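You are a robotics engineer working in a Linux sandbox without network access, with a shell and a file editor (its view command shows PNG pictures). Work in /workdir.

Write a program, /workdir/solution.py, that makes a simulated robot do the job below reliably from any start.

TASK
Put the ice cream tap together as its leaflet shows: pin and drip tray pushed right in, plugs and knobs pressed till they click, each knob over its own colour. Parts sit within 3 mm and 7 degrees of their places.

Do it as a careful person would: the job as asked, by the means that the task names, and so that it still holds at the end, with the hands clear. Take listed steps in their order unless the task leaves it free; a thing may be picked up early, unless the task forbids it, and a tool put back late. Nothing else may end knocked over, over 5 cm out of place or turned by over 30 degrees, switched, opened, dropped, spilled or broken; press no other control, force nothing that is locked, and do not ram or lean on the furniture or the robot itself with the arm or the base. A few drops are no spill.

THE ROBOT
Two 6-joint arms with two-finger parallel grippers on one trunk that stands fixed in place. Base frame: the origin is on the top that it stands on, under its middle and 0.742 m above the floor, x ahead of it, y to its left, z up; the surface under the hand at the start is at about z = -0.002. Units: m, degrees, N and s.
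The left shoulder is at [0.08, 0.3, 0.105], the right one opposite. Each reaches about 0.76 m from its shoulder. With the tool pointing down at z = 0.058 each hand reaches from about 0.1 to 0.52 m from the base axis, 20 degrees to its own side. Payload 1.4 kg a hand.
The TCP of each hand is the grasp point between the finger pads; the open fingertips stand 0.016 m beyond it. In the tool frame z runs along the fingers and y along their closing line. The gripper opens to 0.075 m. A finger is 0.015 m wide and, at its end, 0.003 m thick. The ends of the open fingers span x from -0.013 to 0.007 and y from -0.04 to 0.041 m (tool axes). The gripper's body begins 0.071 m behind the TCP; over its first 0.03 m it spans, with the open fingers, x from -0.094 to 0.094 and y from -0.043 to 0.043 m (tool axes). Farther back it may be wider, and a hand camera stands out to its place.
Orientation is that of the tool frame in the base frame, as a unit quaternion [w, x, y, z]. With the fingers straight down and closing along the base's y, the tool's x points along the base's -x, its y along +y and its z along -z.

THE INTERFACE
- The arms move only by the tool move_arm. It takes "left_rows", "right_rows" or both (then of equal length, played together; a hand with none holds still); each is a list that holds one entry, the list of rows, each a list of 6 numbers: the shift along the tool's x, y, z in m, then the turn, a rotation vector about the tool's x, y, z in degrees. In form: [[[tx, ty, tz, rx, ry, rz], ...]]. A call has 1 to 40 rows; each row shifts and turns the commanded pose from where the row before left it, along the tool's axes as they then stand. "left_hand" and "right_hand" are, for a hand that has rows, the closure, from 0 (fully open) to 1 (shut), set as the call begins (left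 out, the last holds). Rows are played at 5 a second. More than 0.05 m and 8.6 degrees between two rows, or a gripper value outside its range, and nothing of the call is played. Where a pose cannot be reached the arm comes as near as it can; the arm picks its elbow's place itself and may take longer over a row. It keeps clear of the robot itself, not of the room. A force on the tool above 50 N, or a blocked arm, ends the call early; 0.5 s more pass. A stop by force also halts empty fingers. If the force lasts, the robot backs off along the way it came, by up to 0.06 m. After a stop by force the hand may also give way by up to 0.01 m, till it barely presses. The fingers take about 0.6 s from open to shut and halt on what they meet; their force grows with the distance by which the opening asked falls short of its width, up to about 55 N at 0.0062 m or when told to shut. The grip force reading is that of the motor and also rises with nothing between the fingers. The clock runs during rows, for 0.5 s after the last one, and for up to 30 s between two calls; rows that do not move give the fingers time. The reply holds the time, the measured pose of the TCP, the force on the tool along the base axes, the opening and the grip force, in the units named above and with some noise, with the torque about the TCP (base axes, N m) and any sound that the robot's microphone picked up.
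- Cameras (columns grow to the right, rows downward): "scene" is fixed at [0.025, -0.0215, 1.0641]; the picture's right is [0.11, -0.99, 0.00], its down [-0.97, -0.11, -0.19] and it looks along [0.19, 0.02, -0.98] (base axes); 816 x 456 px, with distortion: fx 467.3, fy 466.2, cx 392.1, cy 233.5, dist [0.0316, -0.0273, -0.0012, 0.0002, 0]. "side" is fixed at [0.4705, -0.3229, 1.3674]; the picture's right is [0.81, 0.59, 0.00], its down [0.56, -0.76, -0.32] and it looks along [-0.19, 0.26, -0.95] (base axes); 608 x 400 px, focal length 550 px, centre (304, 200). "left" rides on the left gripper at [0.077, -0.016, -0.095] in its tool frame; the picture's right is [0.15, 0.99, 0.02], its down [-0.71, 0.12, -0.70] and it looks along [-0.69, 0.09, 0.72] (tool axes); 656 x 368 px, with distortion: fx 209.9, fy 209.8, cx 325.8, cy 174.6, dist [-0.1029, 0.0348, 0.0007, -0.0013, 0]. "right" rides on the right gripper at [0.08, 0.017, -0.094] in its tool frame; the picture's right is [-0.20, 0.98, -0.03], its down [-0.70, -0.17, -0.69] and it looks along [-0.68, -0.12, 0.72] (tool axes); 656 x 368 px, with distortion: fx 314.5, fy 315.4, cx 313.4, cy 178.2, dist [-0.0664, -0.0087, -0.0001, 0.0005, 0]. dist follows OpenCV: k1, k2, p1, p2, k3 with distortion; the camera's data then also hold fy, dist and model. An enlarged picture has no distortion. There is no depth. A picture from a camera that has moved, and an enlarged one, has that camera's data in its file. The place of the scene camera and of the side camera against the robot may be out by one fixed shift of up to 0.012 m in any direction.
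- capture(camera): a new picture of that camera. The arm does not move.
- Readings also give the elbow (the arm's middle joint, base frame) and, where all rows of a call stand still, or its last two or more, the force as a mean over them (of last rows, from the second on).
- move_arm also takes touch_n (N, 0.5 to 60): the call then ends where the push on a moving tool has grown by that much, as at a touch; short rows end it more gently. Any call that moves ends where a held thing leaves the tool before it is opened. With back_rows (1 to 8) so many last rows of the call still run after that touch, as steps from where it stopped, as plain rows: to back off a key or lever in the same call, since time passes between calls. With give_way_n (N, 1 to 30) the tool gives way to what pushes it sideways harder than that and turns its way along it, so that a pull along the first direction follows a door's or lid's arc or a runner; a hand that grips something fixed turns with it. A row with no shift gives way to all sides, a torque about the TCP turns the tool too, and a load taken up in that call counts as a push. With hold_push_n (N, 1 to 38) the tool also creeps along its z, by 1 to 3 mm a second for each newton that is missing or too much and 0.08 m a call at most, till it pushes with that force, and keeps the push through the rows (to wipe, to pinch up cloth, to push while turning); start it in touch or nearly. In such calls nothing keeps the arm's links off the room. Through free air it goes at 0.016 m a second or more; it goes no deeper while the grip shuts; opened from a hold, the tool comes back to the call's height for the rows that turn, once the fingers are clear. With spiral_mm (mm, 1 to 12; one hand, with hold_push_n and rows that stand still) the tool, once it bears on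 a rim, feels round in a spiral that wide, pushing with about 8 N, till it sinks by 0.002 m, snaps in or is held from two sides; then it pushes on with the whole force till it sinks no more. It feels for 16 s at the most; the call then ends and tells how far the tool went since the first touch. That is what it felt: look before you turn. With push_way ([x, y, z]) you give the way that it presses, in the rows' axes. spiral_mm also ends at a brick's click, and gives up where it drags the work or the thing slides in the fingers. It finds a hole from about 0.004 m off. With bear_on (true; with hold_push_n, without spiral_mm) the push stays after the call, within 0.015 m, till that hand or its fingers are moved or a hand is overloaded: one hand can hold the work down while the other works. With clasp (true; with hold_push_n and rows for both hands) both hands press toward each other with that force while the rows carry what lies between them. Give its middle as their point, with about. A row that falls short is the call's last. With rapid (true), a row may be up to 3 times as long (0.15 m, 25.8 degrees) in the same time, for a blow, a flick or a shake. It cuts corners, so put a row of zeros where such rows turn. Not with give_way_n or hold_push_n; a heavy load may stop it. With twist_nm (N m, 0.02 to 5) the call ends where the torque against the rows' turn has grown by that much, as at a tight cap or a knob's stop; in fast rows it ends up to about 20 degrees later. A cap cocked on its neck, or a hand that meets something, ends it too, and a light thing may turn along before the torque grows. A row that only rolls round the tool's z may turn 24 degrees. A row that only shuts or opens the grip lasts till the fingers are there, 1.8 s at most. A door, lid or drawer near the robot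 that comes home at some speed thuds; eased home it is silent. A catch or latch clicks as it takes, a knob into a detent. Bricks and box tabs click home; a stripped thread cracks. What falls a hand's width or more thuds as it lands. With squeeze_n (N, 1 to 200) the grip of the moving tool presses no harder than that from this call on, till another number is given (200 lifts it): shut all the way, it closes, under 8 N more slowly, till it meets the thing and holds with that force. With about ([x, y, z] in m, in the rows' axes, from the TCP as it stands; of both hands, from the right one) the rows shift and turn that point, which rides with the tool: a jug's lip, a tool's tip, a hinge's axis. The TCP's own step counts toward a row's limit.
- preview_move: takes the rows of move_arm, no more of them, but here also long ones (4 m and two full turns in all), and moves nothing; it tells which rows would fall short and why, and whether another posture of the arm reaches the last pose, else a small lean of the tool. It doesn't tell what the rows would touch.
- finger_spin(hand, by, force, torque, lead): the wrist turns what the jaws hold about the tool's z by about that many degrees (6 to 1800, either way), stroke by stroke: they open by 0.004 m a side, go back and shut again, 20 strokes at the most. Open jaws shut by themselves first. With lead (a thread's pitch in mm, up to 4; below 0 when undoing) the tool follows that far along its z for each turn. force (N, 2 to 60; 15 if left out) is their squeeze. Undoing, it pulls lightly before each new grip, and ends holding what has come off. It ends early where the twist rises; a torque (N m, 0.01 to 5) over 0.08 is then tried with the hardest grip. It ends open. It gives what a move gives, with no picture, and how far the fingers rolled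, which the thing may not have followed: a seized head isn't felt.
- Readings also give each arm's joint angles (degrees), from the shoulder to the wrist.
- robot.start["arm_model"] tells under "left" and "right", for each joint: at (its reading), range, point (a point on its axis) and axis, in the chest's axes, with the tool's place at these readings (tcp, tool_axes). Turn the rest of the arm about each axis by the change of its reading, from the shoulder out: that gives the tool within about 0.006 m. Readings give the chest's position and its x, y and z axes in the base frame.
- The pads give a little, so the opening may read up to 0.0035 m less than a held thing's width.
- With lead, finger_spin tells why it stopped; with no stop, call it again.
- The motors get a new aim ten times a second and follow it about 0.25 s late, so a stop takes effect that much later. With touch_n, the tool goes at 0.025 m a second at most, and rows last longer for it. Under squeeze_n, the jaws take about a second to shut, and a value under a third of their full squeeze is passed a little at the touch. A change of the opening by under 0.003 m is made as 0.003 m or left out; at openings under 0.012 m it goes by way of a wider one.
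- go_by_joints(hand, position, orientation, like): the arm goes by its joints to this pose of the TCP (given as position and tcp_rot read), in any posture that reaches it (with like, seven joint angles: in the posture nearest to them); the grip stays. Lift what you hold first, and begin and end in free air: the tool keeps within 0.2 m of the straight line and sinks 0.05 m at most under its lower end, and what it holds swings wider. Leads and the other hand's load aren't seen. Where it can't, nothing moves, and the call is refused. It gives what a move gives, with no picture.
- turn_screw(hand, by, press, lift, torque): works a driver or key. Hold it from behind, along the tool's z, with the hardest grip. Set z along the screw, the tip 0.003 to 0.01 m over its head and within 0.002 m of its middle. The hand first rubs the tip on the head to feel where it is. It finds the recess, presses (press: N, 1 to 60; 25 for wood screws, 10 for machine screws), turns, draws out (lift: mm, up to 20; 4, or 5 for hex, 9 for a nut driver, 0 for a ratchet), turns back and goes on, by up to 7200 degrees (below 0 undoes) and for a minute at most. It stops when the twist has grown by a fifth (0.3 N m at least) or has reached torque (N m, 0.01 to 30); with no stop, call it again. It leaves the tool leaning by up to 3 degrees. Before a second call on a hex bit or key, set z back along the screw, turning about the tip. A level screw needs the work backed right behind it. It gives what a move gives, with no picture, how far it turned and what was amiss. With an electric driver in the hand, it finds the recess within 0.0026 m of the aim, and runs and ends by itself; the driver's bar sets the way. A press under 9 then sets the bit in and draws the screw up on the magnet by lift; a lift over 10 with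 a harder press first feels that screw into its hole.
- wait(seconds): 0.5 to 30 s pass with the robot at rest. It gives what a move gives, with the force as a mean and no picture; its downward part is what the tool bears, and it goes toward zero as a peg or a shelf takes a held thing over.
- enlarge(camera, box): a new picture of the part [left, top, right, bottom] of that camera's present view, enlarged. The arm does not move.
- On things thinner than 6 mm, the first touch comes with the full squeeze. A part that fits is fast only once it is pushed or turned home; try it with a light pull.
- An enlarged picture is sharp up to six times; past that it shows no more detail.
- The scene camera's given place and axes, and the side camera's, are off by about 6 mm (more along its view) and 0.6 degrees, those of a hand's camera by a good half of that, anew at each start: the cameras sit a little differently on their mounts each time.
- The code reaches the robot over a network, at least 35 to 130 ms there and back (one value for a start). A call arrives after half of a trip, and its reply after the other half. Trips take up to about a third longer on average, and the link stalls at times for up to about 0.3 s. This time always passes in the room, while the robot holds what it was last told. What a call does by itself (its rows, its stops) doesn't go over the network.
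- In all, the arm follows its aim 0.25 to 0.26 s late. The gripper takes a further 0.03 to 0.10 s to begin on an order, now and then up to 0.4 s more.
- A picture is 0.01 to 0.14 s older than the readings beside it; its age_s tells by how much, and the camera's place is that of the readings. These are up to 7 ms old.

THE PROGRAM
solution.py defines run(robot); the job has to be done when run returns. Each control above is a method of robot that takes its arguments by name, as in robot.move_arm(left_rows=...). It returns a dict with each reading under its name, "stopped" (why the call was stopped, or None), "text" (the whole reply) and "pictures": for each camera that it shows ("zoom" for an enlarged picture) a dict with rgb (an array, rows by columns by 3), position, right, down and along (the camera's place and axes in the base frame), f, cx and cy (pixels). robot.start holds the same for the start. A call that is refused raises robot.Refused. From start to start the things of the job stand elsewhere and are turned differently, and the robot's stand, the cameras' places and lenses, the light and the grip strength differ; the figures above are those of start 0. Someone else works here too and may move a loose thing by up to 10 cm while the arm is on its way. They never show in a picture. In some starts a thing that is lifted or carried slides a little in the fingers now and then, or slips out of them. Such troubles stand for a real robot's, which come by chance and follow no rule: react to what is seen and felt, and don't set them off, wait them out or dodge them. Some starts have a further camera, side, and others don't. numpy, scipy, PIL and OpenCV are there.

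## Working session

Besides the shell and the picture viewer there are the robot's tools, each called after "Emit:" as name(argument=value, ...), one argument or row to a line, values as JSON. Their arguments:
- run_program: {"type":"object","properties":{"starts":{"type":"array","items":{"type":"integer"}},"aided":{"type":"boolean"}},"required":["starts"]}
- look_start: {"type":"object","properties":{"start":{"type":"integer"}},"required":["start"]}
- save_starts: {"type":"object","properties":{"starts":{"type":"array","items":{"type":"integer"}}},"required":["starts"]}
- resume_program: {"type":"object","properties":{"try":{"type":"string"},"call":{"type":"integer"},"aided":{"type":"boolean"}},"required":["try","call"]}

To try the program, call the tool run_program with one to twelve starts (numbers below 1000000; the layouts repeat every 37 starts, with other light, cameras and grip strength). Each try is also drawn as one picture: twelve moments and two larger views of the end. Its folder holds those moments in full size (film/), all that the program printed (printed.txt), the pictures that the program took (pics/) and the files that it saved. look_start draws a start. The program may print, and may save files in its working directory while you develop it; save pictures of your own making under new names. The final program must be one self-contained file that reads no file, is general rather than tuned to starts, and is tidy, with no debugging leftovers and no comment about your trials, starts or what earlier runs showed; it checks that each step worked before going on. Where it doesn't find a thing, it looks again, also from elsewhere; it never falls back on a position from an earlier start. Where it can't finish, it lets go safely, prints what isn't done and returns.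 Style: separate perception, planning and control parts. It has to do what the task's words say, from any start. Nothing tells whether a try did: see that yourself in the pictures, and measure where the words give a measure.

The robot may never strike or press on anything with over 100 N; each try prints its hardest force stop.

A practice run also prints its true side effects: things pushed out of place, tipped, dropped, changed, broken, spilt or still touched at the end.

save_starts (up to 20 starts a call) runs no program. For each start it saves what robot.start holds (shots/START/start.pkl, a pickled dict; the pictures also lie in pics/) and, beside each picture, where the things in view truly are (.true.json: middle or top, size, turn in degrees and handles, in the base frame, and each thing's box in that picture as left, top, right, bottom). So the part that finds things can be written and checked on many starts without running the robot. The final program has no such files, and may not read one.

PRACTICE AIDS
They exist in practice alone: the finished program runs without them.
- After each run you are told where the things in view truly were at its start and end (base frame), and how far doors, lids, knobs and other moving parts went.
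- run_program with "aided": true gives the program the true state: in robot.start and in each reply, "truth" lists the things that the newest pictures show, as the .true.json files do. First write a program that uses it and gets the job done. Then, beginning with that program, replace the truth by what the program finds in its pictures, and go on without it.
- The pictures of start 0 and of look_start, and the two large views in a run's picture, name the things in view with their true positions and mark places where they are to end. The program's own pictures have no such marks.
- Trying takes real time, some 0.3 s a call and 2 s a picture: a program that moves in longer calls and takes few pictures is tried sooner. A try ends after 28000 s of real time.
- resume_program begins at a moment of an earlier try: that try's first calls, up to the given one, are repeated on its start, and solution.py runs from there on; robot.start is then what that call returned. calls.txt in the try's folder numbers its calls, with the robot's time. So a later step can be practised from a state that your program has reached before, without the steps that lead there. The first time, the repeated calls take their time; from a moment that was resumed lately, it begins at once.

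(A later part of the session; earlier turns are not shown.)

```bash
cd /workdir && df -h . | tail -1 && wc -l src/*.py && cat src/h_planning.py
```

```text
/dev/vda        252G   36G   46G  45% /
   214 src/a_geometry.py
   191 src/b_shapes.py
   130 src/c_models.py
   303 src/d_fit.py
   244 src/e_calibration.py
   268 src/f_table.py
   360 src/g_world.py
   453 src/h_planning.py
   199 src/i_control.py
   533 src/j_job.py
  2895 total
from g_world import *

# ======================================================================================
# Planning: free space and ways through it
# ======================================================================================

# Balls (x, y, z, radius) in the tool's frame that cover a finger, with y from its pad, and the hand.
FINGER_BALLS = MM * np.array(
    [(4, 1.4, 13, 3), (-4, 1.4, 13, 3), (-6.5, 1.7, 11, 3), (4, 2, 7, 3), (-11, 2, 6, 3)]
    + [(x, 2.5, 0, 5.5) for x in (2, -6, -14)] + [(x, 4, -10, 5.5) for x in (2, -10, -22)]
    + [(x, 7, -22, 9) for x in (0, -15, -30)] + [(x, 10, -34, 9) for x in (0, -20, -43)]
    + [(x, 13, -47, 14) for x in (-4, -30, -56)] + [(x, 14, -64, 21) for x in (-9, -44, -78)]
    + [(-18, 3, -5, 5.5), (-28, 5, -16, 5.5), (-37, 8.5, -28, 9), (-50, 11, -40, 9)])
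HAND_BALLS = MM * np.array(
    [(x, y, -80, 21) for x in (-11, -46, -82) for y in (-32, 0, 32)]
    + [(-44, 0, z, 38) for z in (-120, -150, -185)] + [(-85, y, -104, 21) for y in (-14, 14)]
    + [(15, 0, -122, 21), (48, 0, -117, 21)])
POLE = np.array([(0.024, 0, 0), (-0.27, 0, 0.7)])
CRUISE_HEIGHT, CRUISE_GAP, WIDE_OPEN = 0.10, 20 * MM, 0.075
PARK = np.array([25, -25, 0, 75, 0, 0]) * DEG


def balls_of(arm, q, width, load=None, as_read=False):
    """Centres and radii of the balls that cover fingers, hand, forearm and load, for postures (n, 6)."""
    errors = arm.errors * (not as_read)
    camera = np.append(apply(arm.bracket, -12 * MM * EZ), 21 * MM)
    finger = FINGER_BALLS + [0, width / 2, 0, 0]
    held = np.zeros((0, 4)) if load is None else np.column_stack([load, np.full(len(load), 3 * MM)])
    hand = np.vstack([finger, finger * [1, -1, 1, 1], HAND_BALLS, camera, held])
    tool, joints, axes = arm.kinematics.chain(q + arm.bend(q, errors))
    wrist, motor = joints[:, 4], joints[:, 4] + 56 * MM * axes[:, 4]
    forearm = [joints[:, 3] + share * (joints[:, 2] - joints[:, 3]) for share in (0, 0.25, 0.5, 0.75, 1)]
    centres = np.concatenate([apply_each(tool, hand[:, :3]), np.stack([motor, wrist, *forearm], 1)], 1)
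    return apply(arm.foot(errors), centres), np.r_[hand[:, 3], 44 * MM, [55 * MM] * 6]


def self_gaps(arm, q, centres, radii):
    """The least gap from these balls to the arm's own upper arm, both arms' feet, the other's shoulder and the camera pole."""
    base, joints = arm.kinematics.base, arm.kinematics.chain(q)[1]
    upper = distance_to_line(centres[:, :-6], joints[:, 1:2], joints[:, 2:3]) - 0.044 - radii[:-6]
    beyond_feet = np.abs(np.stack([centres[..., 0], np.abs(centres[..., 1]), centres[..., 2]], -1) - np.abs(base) * [1, 1, 0])
    fixed = np.min([np.linalg.norm(np.maximum(beyond_feet - FOOT, 0), axis=-1) - 0.003,
                    distance_to_line(centres, base * [1, -1, 1], base * [1, -1, 2.5]) - 0.11,
                    distance_to_line(centres, *POLE) - 0.038], 0)
    return np.minimum(upper.min(1), (fixed - radii).min(1))


def load_of(arm, scale):
    return apply(arm.held.in_hand, arm.held.kind.cover * scale * MM) if arm.held else None


def distance_to_line(points, start, end):
    run = end - start
    share = np.clip(((points - start) * run).sum(-1, keepdims=True) / (run * run).sum(-1, keepdims=True), 0, 1)
    return np.linalg.norm(points - start - share * run, axis=-1)


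def joint_path(postures, step=1.5 * DEG):
    """Postures in even, small steps along straight legs in joint space."""
    legs = [np.linspace(a, b, int(norm(b - a) / step) + 2)[1:] for a, b in zip(postures, postures[1:])]
    return np.vstack([postures[:1]] + legs)


class Space:
    """Tells how far an arm is from the things on the table, from itself and from the other arm.
    The gaps err on the safe side; `leeway` takes so much of that off the arm, and `trim` off the clutter."""

    FAR = 35 * MM

    def __init__(self, world, without=None, leeway=0.0, trim=0.0):
        self.table, self.heights, self.leeway, self.mishaps = world.table, world.heights(without, trim), leeway, world.mishaps
        if world.overview is None and world.tap_known:
            self.heights = np.maximum(self.heights, self.feared(world))
        cells = np.argwhere(self.heights > 0)
        tops = self.heights[tuple(cells.T)]
        counts = np.maximum((tops - cv2.erode(self.heights, disc(1))[tuple(cells.T)]) / CELL, 1).astype(int)
        depths = np.arange(counts.sum()) - np.repeat(np.cumsum(counts) - counts, counts)
        skin = np.repeat(place_of(cells, self.table) + EZ * tops[:, None], counts, 0) - EZ * CELL * depths[:, None]
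        self.tree, self.balls, self.closeness = cKDTree(skin, balanced_tree=False), [], 0.0

    @staticmethod
    def feared(world):
        """Heights to keep above while there is no map: a leaflet may lean beside the tap or behind it."""
        x, y, _ = apply(inverse(world.calibration.tap), place_of(np.moveaxis(np.indices(MAP_SHAPE), 0, -1), 0)).T
        return np.clip(2.2 * (x - np.where(np.abs(y) < 0.13, 0.09, -0.04)), 0, LEAFLET_HEIGHT).T * (x.T < 0.26)

    def beside(self, arm, postures, load):
        """This space with the other arm in it, in all these postures: as it is, and as it reads."""
        space = copy.copy(self)
        space.balls = []
        for as_read in (False, True):
            centres, radii = balls_of(arm, np.array(postures), WIDE_OPEN, None if as_read else load, as_read)
            upper = arm.kinematics.base + np.linspace(0, 0.8, 5)[:, None] * (centres[:, -1:] - arm.kinematics.base)
            centres, radii = np.concatenate([centres, upper], 1), np.append(radii, radii[-5:])
            space.balls.append((centres.reshape(-1, 3), np.tile(radii, len(centres))))
        return space

    def gaps(self, arm, q, width, load=None, floor=0.0):
        """The least gap for each of the postures (n, 6). Fingertips may come close to the table."""
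        centres, radii = balls_of(arm, q, width, load)
        heights = centres[..., 2] - self.table
        gaps = (heights - radii - floor) * np.where((radii < 6 * MM) & (floor == 0), 3, 1)
        gaps[heights < self.heights[cell_of(centres)]] = -0.01
        read = balls_of(arm, q, WIDE_OPEN, as_read=True)
        own = np.minimum(self_gaps(arm, q, centres, radii) + 5 * MM, self_gaps(arm, q, *read)) + self.leeway
        least = np.minimum(gaps.min(1), own).clip(max=self.FAR)
        for radius in np.unique(radii)[::-1]:
            live = least > 0
            near = self.tree.query(centres[live][:, radii == radius], distance_upper_bound=radius + self.FAR, eps=0.05)[0]
            least[live] = np.minimum(least[live], near.min(1) - radius + min(self.leeway, radius / 2))
        return np.minimum(least, self.from_other_arm(arm, q, load)) if self.balls else least

    def from_other_arm(self, arm, q, load):
        """The robot itself keeps the arms well apart by their readings."""
        gaps = []
        for as_read, (others, sizes) in enumerate(self.balls):
            centres, radii = balls_of(arm, q, WIDE_OPEN, None if as_read else load, as_read)
            near = np.min([cKDTree(others[sizes == size]).query(centres, distance_upper_bound=size + 0.14)[0] - size
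                           for size in np.unique(sizes)], 0)
            gaps.append((near - radii).min(1) - (0.042 if as_read else 0.012))
        return np.min(gaps, 0) + self.closeness

    def costs(self, arm, tools, width, load=None):
        """How awkward it is to go through each series of tool poses (poses, ..., 4, 4); inf where impossible.
        Postures like those in which the present step has already failed count as awkward."""
        flat = tools.reshape(len(tools), -1, 4, 4)
        costs = np.full(flat.shape[1], np.inf)
        extremes = np.array([(-0.095, 0, -0.05), (0, 0.05, -0.07), (0, -0.05, -0.07), arm.bracket[:3, 3]])
        live = np.flatnonzero((flat[..., 2, :3] @ extremes.T + flat[..., 2, 3:]).min((0, 2)) > self.table)
        q, room = arm.joints_for(flat[:, live], 1)
        room = np.minimum(room, 80 * DEG - np.abs(q[..., 4])).min(0)
        live, q, room = live[room > 2 * DEG], q[:, room > 2 * DEG], room[room > 2 * DEG]
        if len(live):
            gap = np.full(len(live), np.inf)
            for postures in q:
                gap[gap > 0] = np.minimum(gap[gap > 0], self.gaps(arm, postures[gap > 0], width, load))
            costs[live] = np.where(gap > 0.5 * MM, 5 * np.exp(-gap / 0.004) + np.exp(-gap / 0.012), np.inf)
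            costs[live] += 3 * np.exp(-room / (4 * DEG))
            for posture in [posture for owner, posture in self.mishaps if owner is arm]:
                costs[live] += 3 * np.exp(-((q - posture) ** 2).sum(2).min(0) / (25 * DEG) ** 2)
        return costs.reshape(tools.shape[1:-2])

    def cruising_gaps(self, arm, q, width, load):
        solved, room = arm.kinematics.solve(arm.kinematics.forward(q))
        sound = (np.abs(solved - q).max(1) < 1e-3) & (room > 0)
        return np.where(sound, self.gaps(arm, q, width, load, CRUISE_HEIGHT - CRUISE_GAP), -1.0)

    def climb(self, arm, q, width, load):
        """Postures up from q till the hand is well clear, leaning no more than it must. The way is straight up
        unless a slant passes things by more."""
        tool, rises = arm.tool_at(q), np.arange(0.015, 0.25, 0.015)[:, None, None]
        leans = Rotation.from_rotvec(np.outer(np.arange(0, 70, 2) * DEG, np.cross(level(q[0]), EZ))).as_matrix()
        enough, best = min(self.gaps(arm, q[None], width, load)[0] - 2 * MM, 8 * MM), (-np.inf, None)
        for slant in [0 * EZ, *(0.5 * ring(q[0] + np.arange(3, 9) * math.pi / 3))]:
            postures, room = arm.joints_for(pose(leans @ tool[:3, :3], tool[:3, 3] + EZ * rises + slant * (rises - 0.015)))
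            path = np.array([q] + [row[free.argmax()] for row, free in zip(postures, room > 2 * DEG) if free.any()])
            lacks = np.minimum(self.cruising_gaps(arm, path, width, load) - CRUISE_GAP - 3 * MM, 0)
            path = path[:lacks.argmax() + 1]
            merit = lacks.max() + 3 * min(self.gaps(arm, path, width, load).min() - enough, 0)
            if merit > best[0] + 2 * MM:
                best = merit, path
            if merit > -3 * MM:
                break
        return best[1]

    def route(self, arm, start, goal, width, load=None):
        """Postures that lead from start to goal: up, across and down. None where there is no way."""
        up, down = (self.climb(arm, q, width, load) for q in (start, goal))
        ends, chance = np.array([up[-1], down[-1]]), np.random.default_rng(0)
        needed = min(CRUISE_GAP, self.cruising_gaps(arm, ends, width, load).min() - 3 * MM)
        if needed < 2 * MM:
            return None
        vias = ends[0] + chance.random((150, 1)).round(1) * (ends[1] - ends[0])
        vias += chance.normal([0, -12, -14, 0, 0, 0], [14, 12, 14, 18, 18, 30], (150, 6)) * DEG * chance.uniform(0.2, 1.8, (150, 1))
        vias = vias[np.abs(vias[:, 4]) < 75 * DEG]
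        nodes = np.vstack([ends, vias[self.cruising_gaps(arm, vias, width, load) > needed + 8 * MM]])
        lengths = np.linalg.norm((nodes[:, None] - nodes) * [1, 1, 1, 0.6, 0.6, 0.4], axis=2) + 0.3
        passed = set()
        for _ in range(150):
            before, legs = dijkstra(lengths, indices=1, return_predecessors=True)[1], [0]
            while legs[-1] not in (1, -9999):
                legs.append(before[legs[-1]])
            if legs[-1] != 1:
                break
            for a, b in set(zip(legs, legs[1:])) - passed:
                if self.cruising_gaps(arm, joint_path(nodes[[a, b]], 2 * DEG), width, load).min() > needed:
                    passed.add((a, b))
                else:
                    lengths[a, b] = lengths[b, a] = 0
            if passed >= set(zip(legs, legs[1:])):
                return up[1:], np.vstack([nodes[legs[1:]], down[-2:1:-1]]), down[:-1][1::-1]
        return None


# ======================================================================================
# Planning: looks, grasps and pushes
# ======================================================================================


def plan_looks(space, arm, points, blockers, dislike, distances=(0.2, 0.25, 0.32, 0.42)):
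    """Postures from which the hand's camera sees these points, the best first. `dislike` rates lines of sight."""
    mount = arm.mount()
    gaze = mount[:3, :3] @ unit([0, -0.28, 1])
    facing, dip, distance, roll = np.meshgrid(np.arange(0, 360, 15) * DEG, np.arange(20, 90, 13) * DEG, distances,
                                              np.arange(-180, 180, 22.5) * DEG, indexing='ij')
    axes = tool_axes(facing, math.pi / 2 - dip) @ rot_about(2, roll) @ rot_between(gaze, EZ)
    axes, distance = axes.reshape(-1, roll.shape[-1], 3, 3), distance[..., 0].ravel()
    sights = axes[:, 0] @ gaze
    eyes = points.mean(0) - sights * distance[:, None]
    q, room = arm.joints_for(pose(axes, eyes[:, None] - axes @ mount[:3, 3]), 1)
    costs = np.where((room > 4 * DEG) & (np.abs(q[..., 4]) < 70 * DEG), 0.25 * np.linalg.norm(q - arm.q, axis=-1), np.inf)
    costs += (dislike(sights) + 5 * distance)[:, None]
    rated = []
    for k in np.argsort(costs.min(1))[:np.isfinite(costs.min(1)).sum()]:
        if len(rated) >= 3 and costs[k].min() > sorted(cost for cost, _ in rated)[2]:
            break
        rolls = np.isfinite(costs[k])
        gaps = space.cruising_gaps(arm, q[k, rolls], arm.width, None)
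        if gaps.max() > CRUISE_GAP + 3 * MM:
            hidden = first_hit(blockers, eyes[k], points - eyes[k]) < 0.99
            for centres, radii in space.balls[:1]:
                hidden |= (distance_to_line(centres, eyes[k], points[:, None]) < radii * (radii > 0.03)).any(1)
            totals = np.where(gaps > CRUISE_GAP + 3 * MM, costs[k, rolls] - 20 * gaps, np.inf)
            rated.append((totals.min() + 5 * hidden.mean(), q[k, rolls][totals.argmin()]))
    return [posture for _, posture in sorted(rated, key=lambda pair: pair[0])[:3]]


def plan_peek(space, arm, hover, points, width):
    """A pose close to the one over a grasp, from which the hand's camera sees these points."""
    lens, mount = arm.lens, arm.mount()
    back, up, lean = (a.ravel() for a in np.meshgrid(np.arange(0, 0.13, 0.02), [0, 0.02, 0.045], np.arange(-30, 11, 10) * DEG))
    turned = hover @ pose(rot_about(1, -lean))
    peeks = shift(np.outer(back, unit(np.cross(EZ, hover[:3, 1]))) + np.outer(up, EZ)) @ turned
    local = apply_each(inverse(peeks @ mount), points)
    flat = local[..., :2] / np.maximum(local[..., 2:], 1e-3)
    unseen = (flat[..., 1] < max(0.06 - lens['cy'] / lens['f'], -0.7)) | (flat[..., 1] > 0.02) | (np.abs(flat[..., 0]) > 0.8)
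    halfway = np.array([blend(hover, peek, 0.5) for peek in peeks])
    costs = space.costs(arm, np.array([peeks, halfway]), width) + 4 * unseen.mean(1) + 8 * (back + up) + np.abs(lean)
    return peeks[costs.argmin()] if np.isfinite(costs.min()) else hover


def unlike(sights_so_far, dip=45 * DEG):
    """Dislike of lines of sight that are close to earlier ones, or far from this steepness."""
    def dislike(sights):
        alike = np.max([np.zeros(len(sights))] + [(sights @ earlier) ** 2 for earlier in sights_so_far], 0)
        return 3 * alike ** 2 + 2 * (np.arcsin(-sights[:, 2]) - dip) ** 2
    return dislike


def grasps_of(kind, scale):
    """Tool poses in a part's frame: (ways to hold it, turns of the part that look the same, 4, 4)."""
    facings = {TRAY: [-90, 90], LEVER: range(0, 360, 15)}.get(kind, [0])
    leans = {TRAY: range(-30, 41, 10), VALVE: range(-100, 101, 10), LEVER: range(-90, 91, 15),
             PIN: range(-130, 131, 10)}.get(kind, range(-180, 180, 10))
    ways = np.array([pose(tool_axes(facing * DEG, lean * DEG), grip * scale * MM)
                     for grip in kind.grips for facing in facings for lean in leans])
    return kind.turns @ (ways @ inverse(PINCH))[:, None]


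def backed_off(tools, distance):
    """Tool poses raised out of a grasp without moving along the closing line."""
    closing = tools[..., :3, 1]
    return shift(unit(EZ - closing * closing[..., 2:] - 0.3 * tools[..., :3, 2]) * distance) @ tools


HOVER, ROOMY = 0.04, 10 * MM


def table_costs(space, arm, tools, width):
    """The cost of gripping something on the table in each of these poses, coming with the fingers that wide."""
    slant = np.abs(tools[..., 2, 1])
    costs = np.full(slant.shape, np.inf)
    upright = tools[slant < 0.3]
    costs[slant < 0.3] = space.costs(arm, np.array([upright, backed_off(upright, HOVER)]), width)
    return costs + 12 * slant ** 2 + 1 + tools[..., 2, 2]


STANDOFF = 15


def seat_costs(world, space, arm, seat, grasps):
    """The cost of taking a part into its seat in each of these grasps. The hand's camera should see it go in."""
    last = world.seat_frame(seat, seat.release) @ grasps
    stages = [world.seat_frame(seat, seat.entry + STANDOFF) @ grasps, last, backed_off(last, 0.02)]
    if seat.entry - seat.release > 30:
        stages.append(world.seat_frame(seat, (seat.entry + seat.release) / 2) @ grasps)
    space = copy.copy(space)
    space.leeway += 8 * MM * (seat.kind is TRAY)
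    width = seat.kind.width * world.scale * MM
    costs = space.costs(arm, np.array(stages), width + ROOMY)
    free = np.isfinite(costs)
    costs[free] = np.maximum(costs[free], space.costs(arm, last[None, free], width))
    mouth = world.seat_frame(seat, seat.entry + 4)
    middle = apply(mouth, (seat.lead + np.clip(seat.kind.middle - seat.lead, -12, 12)) * world.scale * MM)
    costs[free] += 1.5 * (first_hit(world.blockers(arm.held), middle, (mouth @ grasps[free] @ arm.mount())[:, :3, 3] - middle) < 1)
    return costs + 0.5 * (1 + last[..., 2, 2]) + 3 * last[..., 2, 1] ** 2


def plan_seating(world, arm, seat):
    """Of the held part's poses in the hand that look the same, the one in which it is best seated, or None."""
    options = arm.held.in_hand @ inverse(arm.held.kind.turns)
    for leeway in (0, 2 * MM):
        costs = seat_costs(world, Space(world, leeway=leeway), arm, seat, inverse(options))
        if np.isfinite(costs.min()):
            return options[costs.argmin()]
    return None


def stopovers(world, space, kind, count=6):
    """Poses in which a part may be put down on roomy, bare places near the arms, with the risk of each."""
    taken = world.covered | (space.heights > 0)
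    room = ndimage.distance_transform_edt(~taken) * CELL - min(kind.radius, 30) * MM
    places = place_of(np.moveaxis(np.indices(MAP_SHAPE), 0, -1), world.table)
    reaches = np.array([np.linalg.norm((places - arm.kinematics.base)[..., :2], axis=2) for arm in world.arms])
    merit = np.minimum(room, 0.06) - 0.15 * np.maximum(reaches.max(0), 0.38)
    merit[(room < 0.01) | (reaches.min(0) < 0.17) | (reaches.min(0) > 0.46)] = -np.inf
    options = []
    while count and np.isfinite(merit.max()):
        spot = places.reshape(-1, 3)[merit.argmax()]
        merit[np.linalg.norm(places - spot, axis=2) < 0.07] = -np.inf
        poses = [(kind.resting(rest, spot, yaw, world.scale), 2.0 * (kind is PLUG and rest == 1))
                 for rest in range(len(kind.rests)) for yaw in kind.yaws(rest, 36 * DEG)]
        poses = [option for option in poses if not taken[cell_of(apply(option[0], kind.cover * world.scale * MM))].any()]
        options, count = options + poses, count - bool(poses)
    return options


def plan_put_down(world, arm, frames):
    """The tool's pose that puts the held part into the easiest of these poses on the table, or None.
    Where the hand cannot, the part is let go a little higher or askew."""
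    part, space = arm.held, Space(world)
    upright = (frames[:, None] @ part.kind.turns @ inverse(part.in_hand)).reshape(-1, 4, 4) @ PINCH
    for tilt, lift in itertools.product((0, 15, -15, 30, -30, 50, -50, 90, -90), (0, 4 * MM, 8 * MM)):
        tools = upright @ pose(rot_about(1, tilt * DEG)) @ inverse(PINCH)
        if tilt:
            tools[:, 2, 3] += world.table - apply_each(tools, load_of(arm, world.scale))[..., 2].min(1)
        costs = table_costs(space, arm, shift((lift + 2 * MM) * EZ) @ tools, arm.width + 2 * ROOMY)
        if np.isfinite(costs.min()):
            return shift(lift * EZ) @ tools[costs.argmin()]
    return None


class Transfer:
    """One pick and where it leads: to a seat, or first to one of some poses on the table to be grasped afresh.
    The part is `width` wide in the grasp, and the fingers come with `margin` to spare on each side."""

    def __init__(self, cost, part, seat, arm, grasp, stopover, width, margin=ROOMY):
        self.cost, self.part, self.seat, self.arm, self.grasp, self.stopover = cost, part, seat, arm, grasp, stopover
        self.width, self.margin = width, margin


# Ever bolder ways to get at a part: the trim and the leeway of the space (mm), and how far askew (degrees)
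# and off the part's middle (mm) the fingers come.
TIGHT_FITS = ((0, 0, 0, 0), (4, 2, 0, 0), (4, 2, 12, 0), (8, 3, 0, 0), (8, 3, 0, 3), (8, 4, 12, 0), (8, 4, 24, 0), (8, 5, 0, 7),
              (10, 8, 0, 3), (10, 8, 12, 3), (10, 8, 0, 8), (10, 8, 24, 7), (14, 12, 0, 8), (14, 12, 24, 8), (14, 18, 12, 0))


def plan_rescue(world, part, seat):
    """The first move for a part that lies too tightly for a useful grasp: any grasp that gets it to a roomy place.
    If need be, the fingers turn or shift the part as they meet it."""
    kind, size = part.kind, world.scale * MM
    families = [(grasps_of(kind, world.scale).reshape(-1, 4, 4), kind.width * size)]
    length, flat, middle = np.ptp(kind.skin[:, 2]) * size, part.frame, part.middle(world.scale)
    if kind is VALVE:
        families.append((kind.twin(world.scale) @ families[0][0], kind.width * size))
    if abs(part.frame[2, 2]) < 0.5 and kind.fold == ROUND:
        flat = turned_about(flat, rot_between(flat[:3, 2], flat[:3, 2] * [1, 1, 0]), middle)
        families.append((shift(-EZ * size * (40 if kind is VALVE else 4)) @ families[0][0], kind.width * size))
        if length < 0.05:
            axes = rot_about(2, np.arange(0, 360, 5) * DEG)[:, None] @ rot_about(0, np.array([-90, 90]) * DEG)
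            families.append((pose(axes.reshape(-1, 3, 3), EZ * length / 2) @ inverse(PINCH), length))
    frames = [frame for frame, risk in stopovers(world, Space(world), kind) if not risk]
    for trim, leeway, askew, aside in TIGHT_FITS:
        space, options = Space(world, part, leeway * MM, trim * MM), []
        for (grasps, width), arm, turn, side, lift, margin in itertools.product(
                families, world.arms, {askew, -askew}, {aside, -aside}, (0, 4 * MM), (5 * MM, ROOMY)[:1 if aside else 2]):
            tools = shift(lift * EZ) @ turned_about(flat, rot_about(2, turn * DEG), middle) @ grasps @ shift(side * MM * EY)
            spare = margin + 0.011 * askew * DEG
            costs = table_costs(space, arm, tools, width + 2 * spare) + (lift > 0) + (margin < ROOMY)
            options.append(Transfer(costs.min(), part, seat, arm, inverse(part.frame) @ tools[costs.argmin()], frames, width, spare))
        best = min(options, key=lambda option: option.cost)
        if np.isfinite(best.cost):
            return [best]
    return []


def plan_transfers(world, seats, detour):
    """For seats of one kind, the first moves of the best ways to fill them. A stopover costs `detour`."""
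    kind, scale = seats[0].kind, world.scale
    grasps, parts = grasps_of(kind, scale), world.loose(kind)
    space, width = Space(world, parts[0] if len(parts) == 1 else None), kind.width * scale * MM
    picks = np.array([[table_costs(Space(world, part), arm, part.frame @ grasps, width + 2 * ROOMY) for arm in world.arms]
                      for part in parts])
    onward = np.array([[[seat_costs(world, space, arm, seat, grasps).min(1)] for arm in world.arms] for seat in seats])
    if np.isinf(onward).all():
        return []
    stops = [None]

    def best_transfers():
        totals = picks.min(3)[:, None, :, None] + onward
        transfers = []
        for i, j in zip(*linear_sum_assignment(np.minimum(totals.min((2, 3, 4)), 99))):
            hand, stop, way = np.unravel_index(totals[i, j].argmin(), totals.shape[2:])
            grasp = grasps[way, picks[i, hand, way].argmin()]
            transfers.append(Transfer(totals[i, j].min(), parts[i], seats[j], world.arms[hand], grasp, stops[stop], width))
        return transfers

    options = stopovers(world, space, kind) if max(t.cost for t in best_transfers()) > detour + 2 else []
    if options:
        stops += [[frame] for frame, _ in options]
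        tools = np.array(stops[1:])[:, None] @ grasps
        tolls = detour + np.array([risk for _, risk in options])
        there = np.array([table_costs(space, arm, tools, width + 2 * ROOMY).min(2) for arm in world.arms])
        left = tolls + (there + onward).min((1, 3))
        again = (there + left[:, None, :, None]).min(2, keepdims=True)
        left = np.minimum(left, tolls + (there + again).min((1, 3)))
        onward = np.concatenate([onward, there + left[:, None, :, None]], 2)
    return [transfer for transfer in best_transfers() if np.isfinite(transfer.cost)] or plan_rescue(world, parts[0], seats[0])


FINGERTIPS = MM * corners((-5.9, -2.7, 16), (7, 2.7, 16))[::2]


def plan_push(world, part, point, way, length):
    """The arm, the pose of its fingers at the first touch and their opening, for pushing a point along a way.
    The fingers are shut, but for the tray, which runs straight only when pushed at two points."""
    space, best = Space(world, part), (np.inf, None, None)
    if part.kind is TRAY:
        facings, leans = np.meshgrid([0, math.pi], np.arange(10, 71, 5) * DEG)
        axes, width = tool_axes(heading(way) + facings, leans * np.cos(facings)).reshape(-1, 3, 3), 0.065
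    else:
        tilt, side, roll = (a.ravel() * DEG for a in np.meshgrid(range(0, 66, 5), range(0, 360, 20), range(0, 360, 30)))
        across = np.cross(way, EZ if abs(way[2]) < 0.9 else EX)
        axes = np.column_stack([across, np.cross(way, across), way]) @ rot_about(2, side) @ rot_about(1, tilt)
        axes, width = axes @ rot_about(2, roll), 0.0
    tips = FINGERTIPS @ np.swapaxes(axes, 1, 2)
    foremost = np.exp((tips @ way) / MM)
    touch = (tips * foremost[..., None]).sum(1) / foremost.sum(1, keepdims=True)
    tools = pose(axes, point - touch)
    stages = np.array([shift(way * ahead) @ tools for ahead in (length, -0.015)])
    whole = Space(world)
    for arm in world.arms:
        costs = space.costs(arm, stages, width)
        live = np.flatnonzero(np.isfinite(costs))
        if len(live):
            q = arm.joints_for(tools[live], 1)[0]
            _, joints, hinges = arm.kinematics.chain(q)
            levers = np.cross(hinges[:, 3:], point - joints[:, 3:]) @ way
            totals = costs[live] + (100 if way[2] else 30) * (levers ** 2).sum(1) + 0.1 * np.abs(q[:, 5])
            totals += whole.costs(arm, stages[1:, live], width)
            totals[arm.joints_for(shift(way * (length + 0.03)) @ tools[live], 1)[1] < 0] = np.inf
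            best = min(best, (totals.min(), arm, tools[live[totals.argmin()]]), key=lambda option: option[0])
    return *best[1:], width
```

```bash
cd /workdir && cat src/j_job.py | head -420
```

```text
from i_control import *

# ======================================================================================
# Control: both arms at the job
# ======================================================================================

# Postures of the left arm that sweep the table, but for the first joint, and that joint's angles.
SWEEPS = (((-20, 14, 84, 20, 90), (12, -15, -42, -69)), ((8, -14, 84, -20, -90), (-50, -25, 0, 25, 50)))
SETBACKS, SETBACKS_IN_A_ROW = 20, 4


def box_around(points, margin):
    return np.concatenate([point + corners([-margin] * 3, [margin] * 3) for point in np.reshape(points, (-1, 3))])


def has_slipped(planned, in_hand):
    return (slip_between(planned, in_hand) > [6 * MM, 8 * DEG]).any()


class Job:
    def __init__(self, robot):
        self.world, self.drivers = World(robot.start), {}
        for arm in self.world.arms:
            self.drivers[arm] = Driver(robot, self.world, arm, self.drivers)
        self.steps, self.surveys, self.failures, self.attempt = [], 0, 0, None

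    # Getting about

    def space_for(self, arm, postures=()):
        """The space around an arm, with the other arm in it. Arms that are already close may stay so."""
        other = self.world.other(arm)
        space = Space(self.world).beside(other, [other.q, *postures], load_of(other, self.world.scale))
        space.closeness = max(0.01 - space.from_other_arm(arm, arm.q[None], load_of(arm, self.world.scale))[0], 0.0)
        return space

    def travel(self, arm, goal, width=None, ahead=(), make_way=True):
        """Takes an arm to a posture. The other arm makes way for that and for the postures ahead."""
        driver, load = self.drivers[arm], load_of(arm, self.world.scale)
        for swing in (None, 0, 40 * DEG, -25 * DEG) if make_way else (None,):
            if swing is None or self.park(self.world.other(arm), swing) or self.park(arm):
                space = self.space_for(arm)
                route = space.route(arm, arm.q, goal, arm.width if width is None else width, load)
                if route and space.from_other_arm(arm, np.vstack(route), load).min() > 0.002 \
                        and space.from_other_arm(arm, np.vstack([goal, *ahead]), load).min() > 0.012:
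                    break
        else:
            return False
        up, across, down = route
        if len(up):
            driver.follow(up + driver.band.mean(0))
        driver.renew_aim()
        driver.follow(across + driver.band.mean(0), width)
        lack = np.abs(across[-1] - arm.q).max()
        driver.aim_known &= lack < 2.2 * DEG
        if lack > 6 * DEG:
            driver.aim = arm.read
            raise Setback('the %s arm did not get where it was sent' % arm.hand)
        driver.renew_aim()
        if len(down):
            driver.follow(down + driver.lag)
        log('travel', arm.hand, [len(leg) for leg in route], (goal / DEG).round(), 'lack', ((goal - arm.q) / DEG).round(1))  # DEV
        return True

    def park(self, arm, swing=0.0):
        """Takes an arm to its place of rest, swung outward by so much."""
        goal = (PARK + swing * np.eye(6)[0]) * arm.mirror
        return norm(arm.q - goal) < 3 * DEG or self.travel(arm, goal, make_way=False)

    def park_both(self):
        for arm in self.world.arms + self.world.arms[:1]:
            self.park(arm)

    def reach(self, arm, tools, width=None):
        """Takes an arm to the first of some tool poses, with room for the others."""
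        postures = arm.joints_for(np.array(tools))[0]
        self.attempt = arm, postures[0]
        if not self.travel(arm, postures[0], width, postures[1:]):
            raise Setback('no free way for the %s arm' % arm.hand)
        return postures

    def face(self, arm, points, dislike, without=None, postures=None):
        """Takes an arm's camera to where it sees these points, clear of the other arm's postures.
        Gives the line of sight, or None."""
        world = self.world
        space = Space(world) if postures is None else self.space_for(arm, postures)
        space.closeness = 0.0
        blockers = world.blockers(without) + (world.overview.blockers[1:] if world.overview else [])
        if postures is not None:
            other = world.other(arm)
            blockers += hand_nodes(Node(other.tool_at([other.q, *postures][-1]), shapes=PALM + WRIST), other.width)
        for posture in plan_looks(space, arm, points, blockers, dislike):
            if self.travel(arm, posture, make_way=postures is None):
                return unit(points.mean(0) - (arm.tool @ arm.mount())[:3, 3])
        return None

    # Looking the bench over

    def survey(self):
        """Finds the tap, the loose parts and what else stands about. Each time it looks from new places."""
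        world, views = self.world, []
        turn = (0, 9, -9, 5, -5)[self.surveys % 5]
        for arm in world.arms:
            for rest, firsts in SWEEPS:
                for first in firsts:
                    if self.travel(arm, np.array([first + turn, *rest]) * DEG * arm.mirror, WIDE_OPEN):
                        views.append(self.drivers[arm].look())
            self.park(arm)
        if not self.surveys:
            world.learn_cameras(views)
        self.surveys += 1
        first_time = world.overview is None
        if (first_time or len(world.track_tap(views, 6 * MM, SURE)) < 3) and not world.find_tap(views):
            raise Setback('the tap is not in sight')
        close = [view for arm in world.arms for view in self.circle_tap(arm, 3 if first_time else 1)]
        if first_time:
            world.find_tap(close, moved=False)
        if len(set(world.track_tap(views * first_time + close, 6 * MM, SURE))) < 2 * first_time:
            raise Setback('the tap is not seen by both hands')
        log('cal', world.calibration.state[:5], *[(arm.errors / Arm.SPREAD).round(1) for arm in world.arms])  # DEV
        if not world.flavours and not world.read_labels(views + close):
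            raise Setback('the labels cannot be read')
        dump('survey', (world, views + close))  # DEV
        self.steps = self.steps or leaflet_steps(world.flavours)
        self.check_seats([seat for seat in self.unlocked_seats() if seat.part])
        former = world.take_stock(views + close)
        log('stock', [(part.kind.name[:5], round(part.support, 2)) for part in world.parts])  # DEV
        self.clear_doubts(former)
        self.check_seats([seat for seat in self.unlocked_seats() if not (first_time or seat.part) and world.missing(seat.kind)])
        show_map(world)  # DEV

    def circle_tap(self, arm, count):
        """Views of what is behind the tap, of its front, and of its top."""
        top = [(x, y, TOP + 2) for x in (-10, 50) for y in (-75, 75)]
        behind = [(x, y, 25) for x in (85, 115) for y in (-100, -35, 35, 100)] + [(20, y, 25) for y in (-125, 125)]
        front = [(FRONT - 3, y, TOP - 25) for y in ROWS]
        sights, views = [], []
        for points, dip in ((behind + top, 70), (front + top, 35), (top, 50))[:count]:
            sight = self.face(arm, self.world.on_tap(points), unlike(sights, dip * DEG))
            if sight is not None:
                sights.append(sight)
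                views.append(self.drivers[arm].look())
        self.park(arm)
        return views

    def inspect(self, kind, place, expected=None):
        """Looks closely, from two sides, for a part at a place."""
        world, sights, views = self.world, [], []
        points = apply(expected.frame, kind.cover * world.scale * MM) if expected else box_around(place + 0.02 * EZ, 0.015)
        for arm in sorted(world.arms, key=lambda arm: norm(arm.kinematics.base - place)):
            while len(views) < 2:
                sight = self.face(arm, points, unlike(sights, 48 * DEG), expected)
                if sight is None:
                    break
                sights.append(sight)
                views.append(self.drivers[arm].look(points, 0.022 if expected else min(kind.radius, 100) * MM))
        return world.recognise(kind, views, place, 0.02, expected) if views else None

    def clear_doubts(self, former):
        """Inspects the parts that the wide views leave unsure. For those still missing, it inspects where
        they were before, and where the wide views show something like them."""
        world = self.world
        for part in [part for kind in STOCK for part in world.loose(kind) if part.support < 0.5]:
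            seen = self.inspect(part.kind, part.middle(world.scale), part)
            world.parts = [other for other in world.parts if other is not part] + [seen] * bool(seen)
            world.draw_map()
        for kind in [kind for kind in STOCK if world.missing(kind)]:
            taken = world.explained(8 * MM)
            before = [part.middle(world.scale) * [1, 1, 0] + EZ * world.table for part in former if part.kind is kind]
            before = [place for place in before if not taken[cell_of(place)]]
            leads = [place for place in world.overview.leads(kind, taken)
                     if min(norm(place - arm.kinematics.base) for arm in world.arms) < 0.65]
            near = before[0] if before else world.calibration.tap[:3, 3]
            for place in before + sorted(leads[:8], key=lambda place: norm(place - near))[:4]:
                seen = self.inspect(kind, place) if world.missing(kind) else None
                if seen and not world.explained(0)[cell_of(seen.middle(world.scale))]:
                    world.parts.append(seen)
                    world.draw_map()

    # Taking parts up and putting them down

    def pick(self, transfer):
        """Takes a part off the table. Gives False where it lies otherwise than the plan had it."""
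        world, part, arm = self.world, transfer.part, transfer.arm
        driver, kind, planned = self.drivers[arm], part.kind, part.frame @ transfer.grasp
        points, width = apply(part.frame, kind.cover * world.scale * MM), transfer.width + 2 * transfer.margin
        peek = plan_peek(Space(world), arm, backed_off(planned, HOVER), points, width)
        self.reach(arm, [peek, backed_off(planned, HOVER), planned], width)
        seen = world.recognise(kind, [driver.look(points, 0.02)], part.middle(world.scale), 0.015, part)
        if seen is None:
            raise Setback('the %s is not where it was' % kind.name)
        part.frame = seen.frame
        tool = min(part.frame @ kind.turns @ transfer.grasp, key=lambda option: norm(option - planned))
        if norm((tool - planned)[:3, 3]) > 8 * MM or norm(twist_between(planned, tool)[3:]) > 14 * DEG \
                or arm.joints_for(tool)[1] < 0:
            return False
        driver.glide(backed_off(tool, HOVER), 0.06)
        driver.settle(backed_off(tool, HOVER), 3 * MM)
        way = unit((tool - backed_off(tool, HOVER))[:3, 3])
        if driver.feed(backed_off(tool, HOVER), way, HOVER * np.array([0.3, 0.6, 0.85, 1])) < HOVER - 5 * MM:
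            raise Setback('the fingers meet something over the %s' % kind.name)
        miss = driver.settle(tool, 1.3 * MM, tries=3)
        driver.grip(0.0)
        log('picked', kind.name, 'miss %.1f width %.1f' % (miss / MM, arm.width / MM))  # DEV
        if not -5 * MM < arm.width - transfer.width < 3.5 * MM:
            driver.grip(max(width, arm.width + 8 * MM))
            raise Setback('the fingers missed the %s' % kind.name)
        in_hand = inverse(arm.tool) @ part.frame
        between_pads = (tool @ PINCH)[:3, 3] if kind is TRAY else part.middle(world.scale)
        part.in_hand, arm.held = squared(shift(-EY * apply(inverse(arm.tool), between_pads)[1]) @ in_hand), part
        driver.glide(backed_off(tool, HOVER), 0.025)
        self.check_grip(arm)
        if not self.watch_hand(arm):
            raise Setback('the %s is not seen in the fingers' % kind.name)
        return True

    def watch_hand(self, arm):
        return self.world.watch_held([self.drivers[arm].look(arm.held.skin(self.world.scale), 0.02)], 0.3)

    def has_lost(self, arm):
        return arm.width < min(arm.held.kind.width / 4, 3) * MM

    def check_grip(self, arm):
        if self.has_lost(arm):
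            raise Setback('the %s has slipped out of the fingers' % arm.held.kind.name)

    def let_go(self, arm, margin):
        driver, part = self.drivers[arm], arm.held
        driver.relax()
        part.in_hand, arm.held = None, None
        driver.grip(arm.width + (2 * margin + 1.5) * MM)
        driver.glide(backed_off(arm.tool, 0.02), 0.008)

    def put_down(self, arm, frames):
        """Puts the held part on the table, in whichever of these poses is easiest."""
        world, driver, part = self.world, self.drivers[arm], arm.held
        for _ in range(3):
            planned, tool = part.in_hand, plan_put_down(world, arm, np.array(frames))
            if tool is None:
                raise Setback('the %s cannot be put down as it is held' % part.kind.name)
            self.reach(arm, [backed_off(tool, HOVER), tool])
            self.check_grip(arm)
            self.watch_hand(arm)
            if not has_slipped(planned, part.in_hand):
                tool = tool @ planned @ inverse(part.in_hand)
                break
        above = shift(8 * MM * EZ) @ tool
        driver.glide(above, 0.012)
        driver.settle(above, 1.5 * MM)
        driver.feed(above, -EZ, np.array([3, 6, 8, 9]) * MM, 6)
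        self.let_go(arm, 10)

    # Seating

    def post_witness(self, arm, postures, points, part):
        """Brings the other arm's camera to where it sees these points from another side. Gives the arms
        that can look."""
        other = self.world.other(arm)
        own_sight = unit(points.mean(0) - (arm.tool_at(postures[-1]) @ arm.mount())[:3, 3])
        return [arm] + [other] * (self.face(other, points, unlike([own_sight], 30 * DEG), part, postures) is not None)

    def views_of(self, lookers, points):
        """Views of some points and of the nearest part of the tap's top; the calibration learns from them."""
        middle = apply(inverse(self.world.calibration.tap), points.mean(0)) / MM
        points = np.vstack([points, self.world.on_tap(np.clip(middle, (HINGE_X, -70, TOP), (PLUG_X, 70, TOP)))])
        views = [self.drivers[arm].look(points, 0.04) for arm in lookers]
        self.world.calibration.loosen_tap(0.15 * MM)
        stand = [Node(self.world.calibration.tap, shapes=STAND, scale=self.world.scale, traced=middle[2] < TOP / 2)]
        if not self.world.track_tap(views, 4 * MM, 0.38, stand) and len(views) != 1:
            raise Setback('the tap is not where it was')
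        return views

    def insert(self, arm, seat):
        """Takes the held part into its seat as far as the fingers can, and lets go."""
        world, driver, part = self.world, self.drivers[arm], arm.held
        size, planned = world.scale * MM, plan_seating(world, arm, seat)
        if planned is None:
            raise Setback('the %s cannot be seated as it is held' % part.kind.name)
        part.in_hand = planned

        def tool_at(short):
            lift = seat.lift * MM + 6 * MM * (short >= seat.entry + 8 and not seat.way[2])
            return shift(EZ * lift) @ world.seat_frame(seat, short) @ inverse(part.in_hand)

        def shown():
            return np.vstack([part.skin(world.scale), mouth])

        def observe(slack):
            self.check_grip(arm)
            seen = world.watch_held(self.views_of(lookers, shown()), slack)
            log('offset', np.array(world.offset(seat, part)) / [1, 1, DEG])  # DEV
            return seen

        def go_to(short, tolerance):
            if has_slipped(planned, part.in_hand) or arm.joints_for(tool_at(short))[1] < -DEG:
                raise Slipped('the %s keeps slipping in the fingers' % part.kind.name)
            driver.glide(tool_at(short), 0.007)
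            miss = driver.settle(tool_at(short), tolerance, apply(part.in_hand, seat.lead * size), world.way(seat))
            log('settled %.1f' % (miss / MM))  # DEV

        def line_up(short):
            if world.offset(seat, part)[0] > seat.entry + 8 and not seat.way[2]:
                go_to(max(world.offset(seat, part)[0], seat.entry + 12), 2 * MM)
                go_to(seat.entry + 8, 3 * MM)
            for _ in range(4):
                go_to(short, 0.8 * MM)
                if not observe(0.3):
                    raise Setback('the %s is not seen in the fingers' % part.kind.name)
                if world.offset(seat, part)[1] < max(1.5, 1.7 * seat.lift):
                    return

        def back_out():
            depth = seat.entry + 8 - world.offset(seat, part)[0]
            driver.glide(shift(-world.way(seat) * max(depth, 1) * size) @ arm.tool, 0.006, False)

        def leave():
            part.seat, seat.part, seat.clicked = seat, part, driver.clicks > 0
            self.let_go(arm, 6)

        postures = self.reach(arm, [tool_at(short) for short in (seat.entry + STANDOFF, seat.release, seat.entry)])
        mouth = apply(world.seat_frame(seat, seat.entry + 2), seat.lead * size)
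        near = part.kind.cover[np.linalg.norm(part.kind.cover - seat.lead, axis=1) < 45]
        points = np.vstack([apply(world.seat_frame(seat, seat.entry + 3), near * size), [mouth] * 5])
        lookers = self.post_witness(arm, postures, points, part)
        if not observe(1):
            raise Setback('the %s is not seen in the fingers' % part.kind.name)
        start = seat.entry + 4
        length = start - seat.release + 0.5
        marks = [mark for mark in (2, 4, 6, 8.5, 11.5, 15, *range(19, 200, 5)) if mark < length - 1] + [length] * 2
        sideways, bias = seat.sideways @ world.calibration.tap[:3, :3].T, np.zeros(2)
        try:
            for aside in np.array([0, 2.5, -2.5, 5, -5]) * MM * (part.kind is TRAY):
                line_up(start)
                driver.clicks, line = 0, shift((bias + [aside, 0]) @ sideways) @ tool_at(start)
                driver.feed(line, world.way(seat), np.array(marks) * size, sideways=sideways)
                driver.relax()
                observe(0.3)
                short, beside, turned = world.offset(seat, part)
                if short < seat.caught and beside < 8.5 and turned < 12 * DEG:
                    break
                miss = apply(part.frame, seat.lead * size) - apply(world.seat_frame(seat), seat.lead * size)
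                bias = bias / 2 - np.clip(sideways @ miss / 2, -MM, MM)
                back_out()
                observe(0.6)
            else:
                raise Setback('the %s does not go in' % part.kind.name)
        except Setback:
            with contextlib.suppress(Setback):
                back_out()
            if world.offset(seat, part)[0] < seat.entry - 2:
                leave()
            raise
        leave()
        self.judge(seat, self.views_of(lookers, shown()))

    def deliver(self, arm, seat):
        for _ in range(2):
            with contextlib.suppress(Slipped):
                self.insert(arm, seat)
            if not arm.held:
                return
        self.insert(arm, seat)

    def judge(self, seat, views):
        """Notes whether the part in a seat is home. Tells whether it was seen."""
        seen = self.world.watch_seated(seat, views)
        if seen:
            short, beside, turned = self.world.offset(seat, seat.part)
            in_line = beside < 3.2 + seat.lift + 0.03 * norm(seat.lead - seat.tail) and turned < 7 * DEG
            near = in_line and short < (2.5 if seat.clicked or seat.done else 1.5)
            seat.done = near and (seat.clicked or not seat.clicks)
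        return seen

    def check_seats(self, seats):
        """Looks which of these seats hold a part, and whether it is home."""
        world, lookers, sights = self.world, [], []
        covers = [apply(world.seat_frame(seat), seat.kind.cover * world.scale * MM) for seat in seats]
        for arm in world.arms if seats else []:
            sight = self.face(arm, np.vstack(covers), unlike(sights, 40 * DEG), postures=[] if lookers else None)
            if sight is not None:
                lookers, sights = lookers + [arm], sights + [sight]
        for seat, cover in zip(seats, covers):
            views = self.views_of(lookers, cover)
            done = seat.done  # DEV
            world.parts = [part for part in world.parts if part is not seat.part]
            seat.part = seat.part or Part(seat.kind, world.seat_frame(seat, min(seat.entry, 60)))
            if self.judge(seat, views):
                seat.part.seat = seat
                world.parts.append(seat.part)
            else:
                seat.part, seat.done = None, False
            log('checked', seat.kind.name, done, seat.done, bool(seat.part))  # DEV

    def push_home(self, seat):
        """Pushes a part with shut fingers till it is home, and has clicked where it should."""
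        world, part = self.world, seat.part
        size, way = world.scale * MM, world.way(seat)

        def tail():
            return apply(part.frame, seat.tail * size)

        planned, short = tail(), max(world.offset(seat, part)[0], 0)
        arm, touch, width = plan_push(world, part, planned, way, short * size)
        if arm is None:
            raise Setback('there is no room to push the %s' % part.kind.name)
        driver = self.drivers[arm]
        postures = self.reach(arm, [shift(way * ahead) @ touch for ahead in (-0.015, short * size + 0.035, -0.015)], width)
        lookers = self.post_witness(arm, postures, box_around(planned + way * (short * size + 0.005), 0.008), part)
        for force in (30, 38, 42, 0) if seat.clicks else (12, 25, 40, 0) if way[2] else (6, 9, 9, 0):
            if not self.judge(seat, self.views_of(lookers, part.skin(world.scale))):
                raise Setback('the %s is not seen in its seat' % part.kind.name)
            short = world.offset(seat, part)[0]
            if seat.done:
                return
            if not force:
                raise Setback('the %s does not go home' % part.kind.name)
            start = shift(tail() - planned - way * 0.005) @ touch
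            driver.glide(start, 0.006)
            driver.settle(start, 1.0 * MM, way=way)
            driver.clicks = 0
            driver.feed(start, way, np.arange(3, short + 12, 3) * MM, 4)
```

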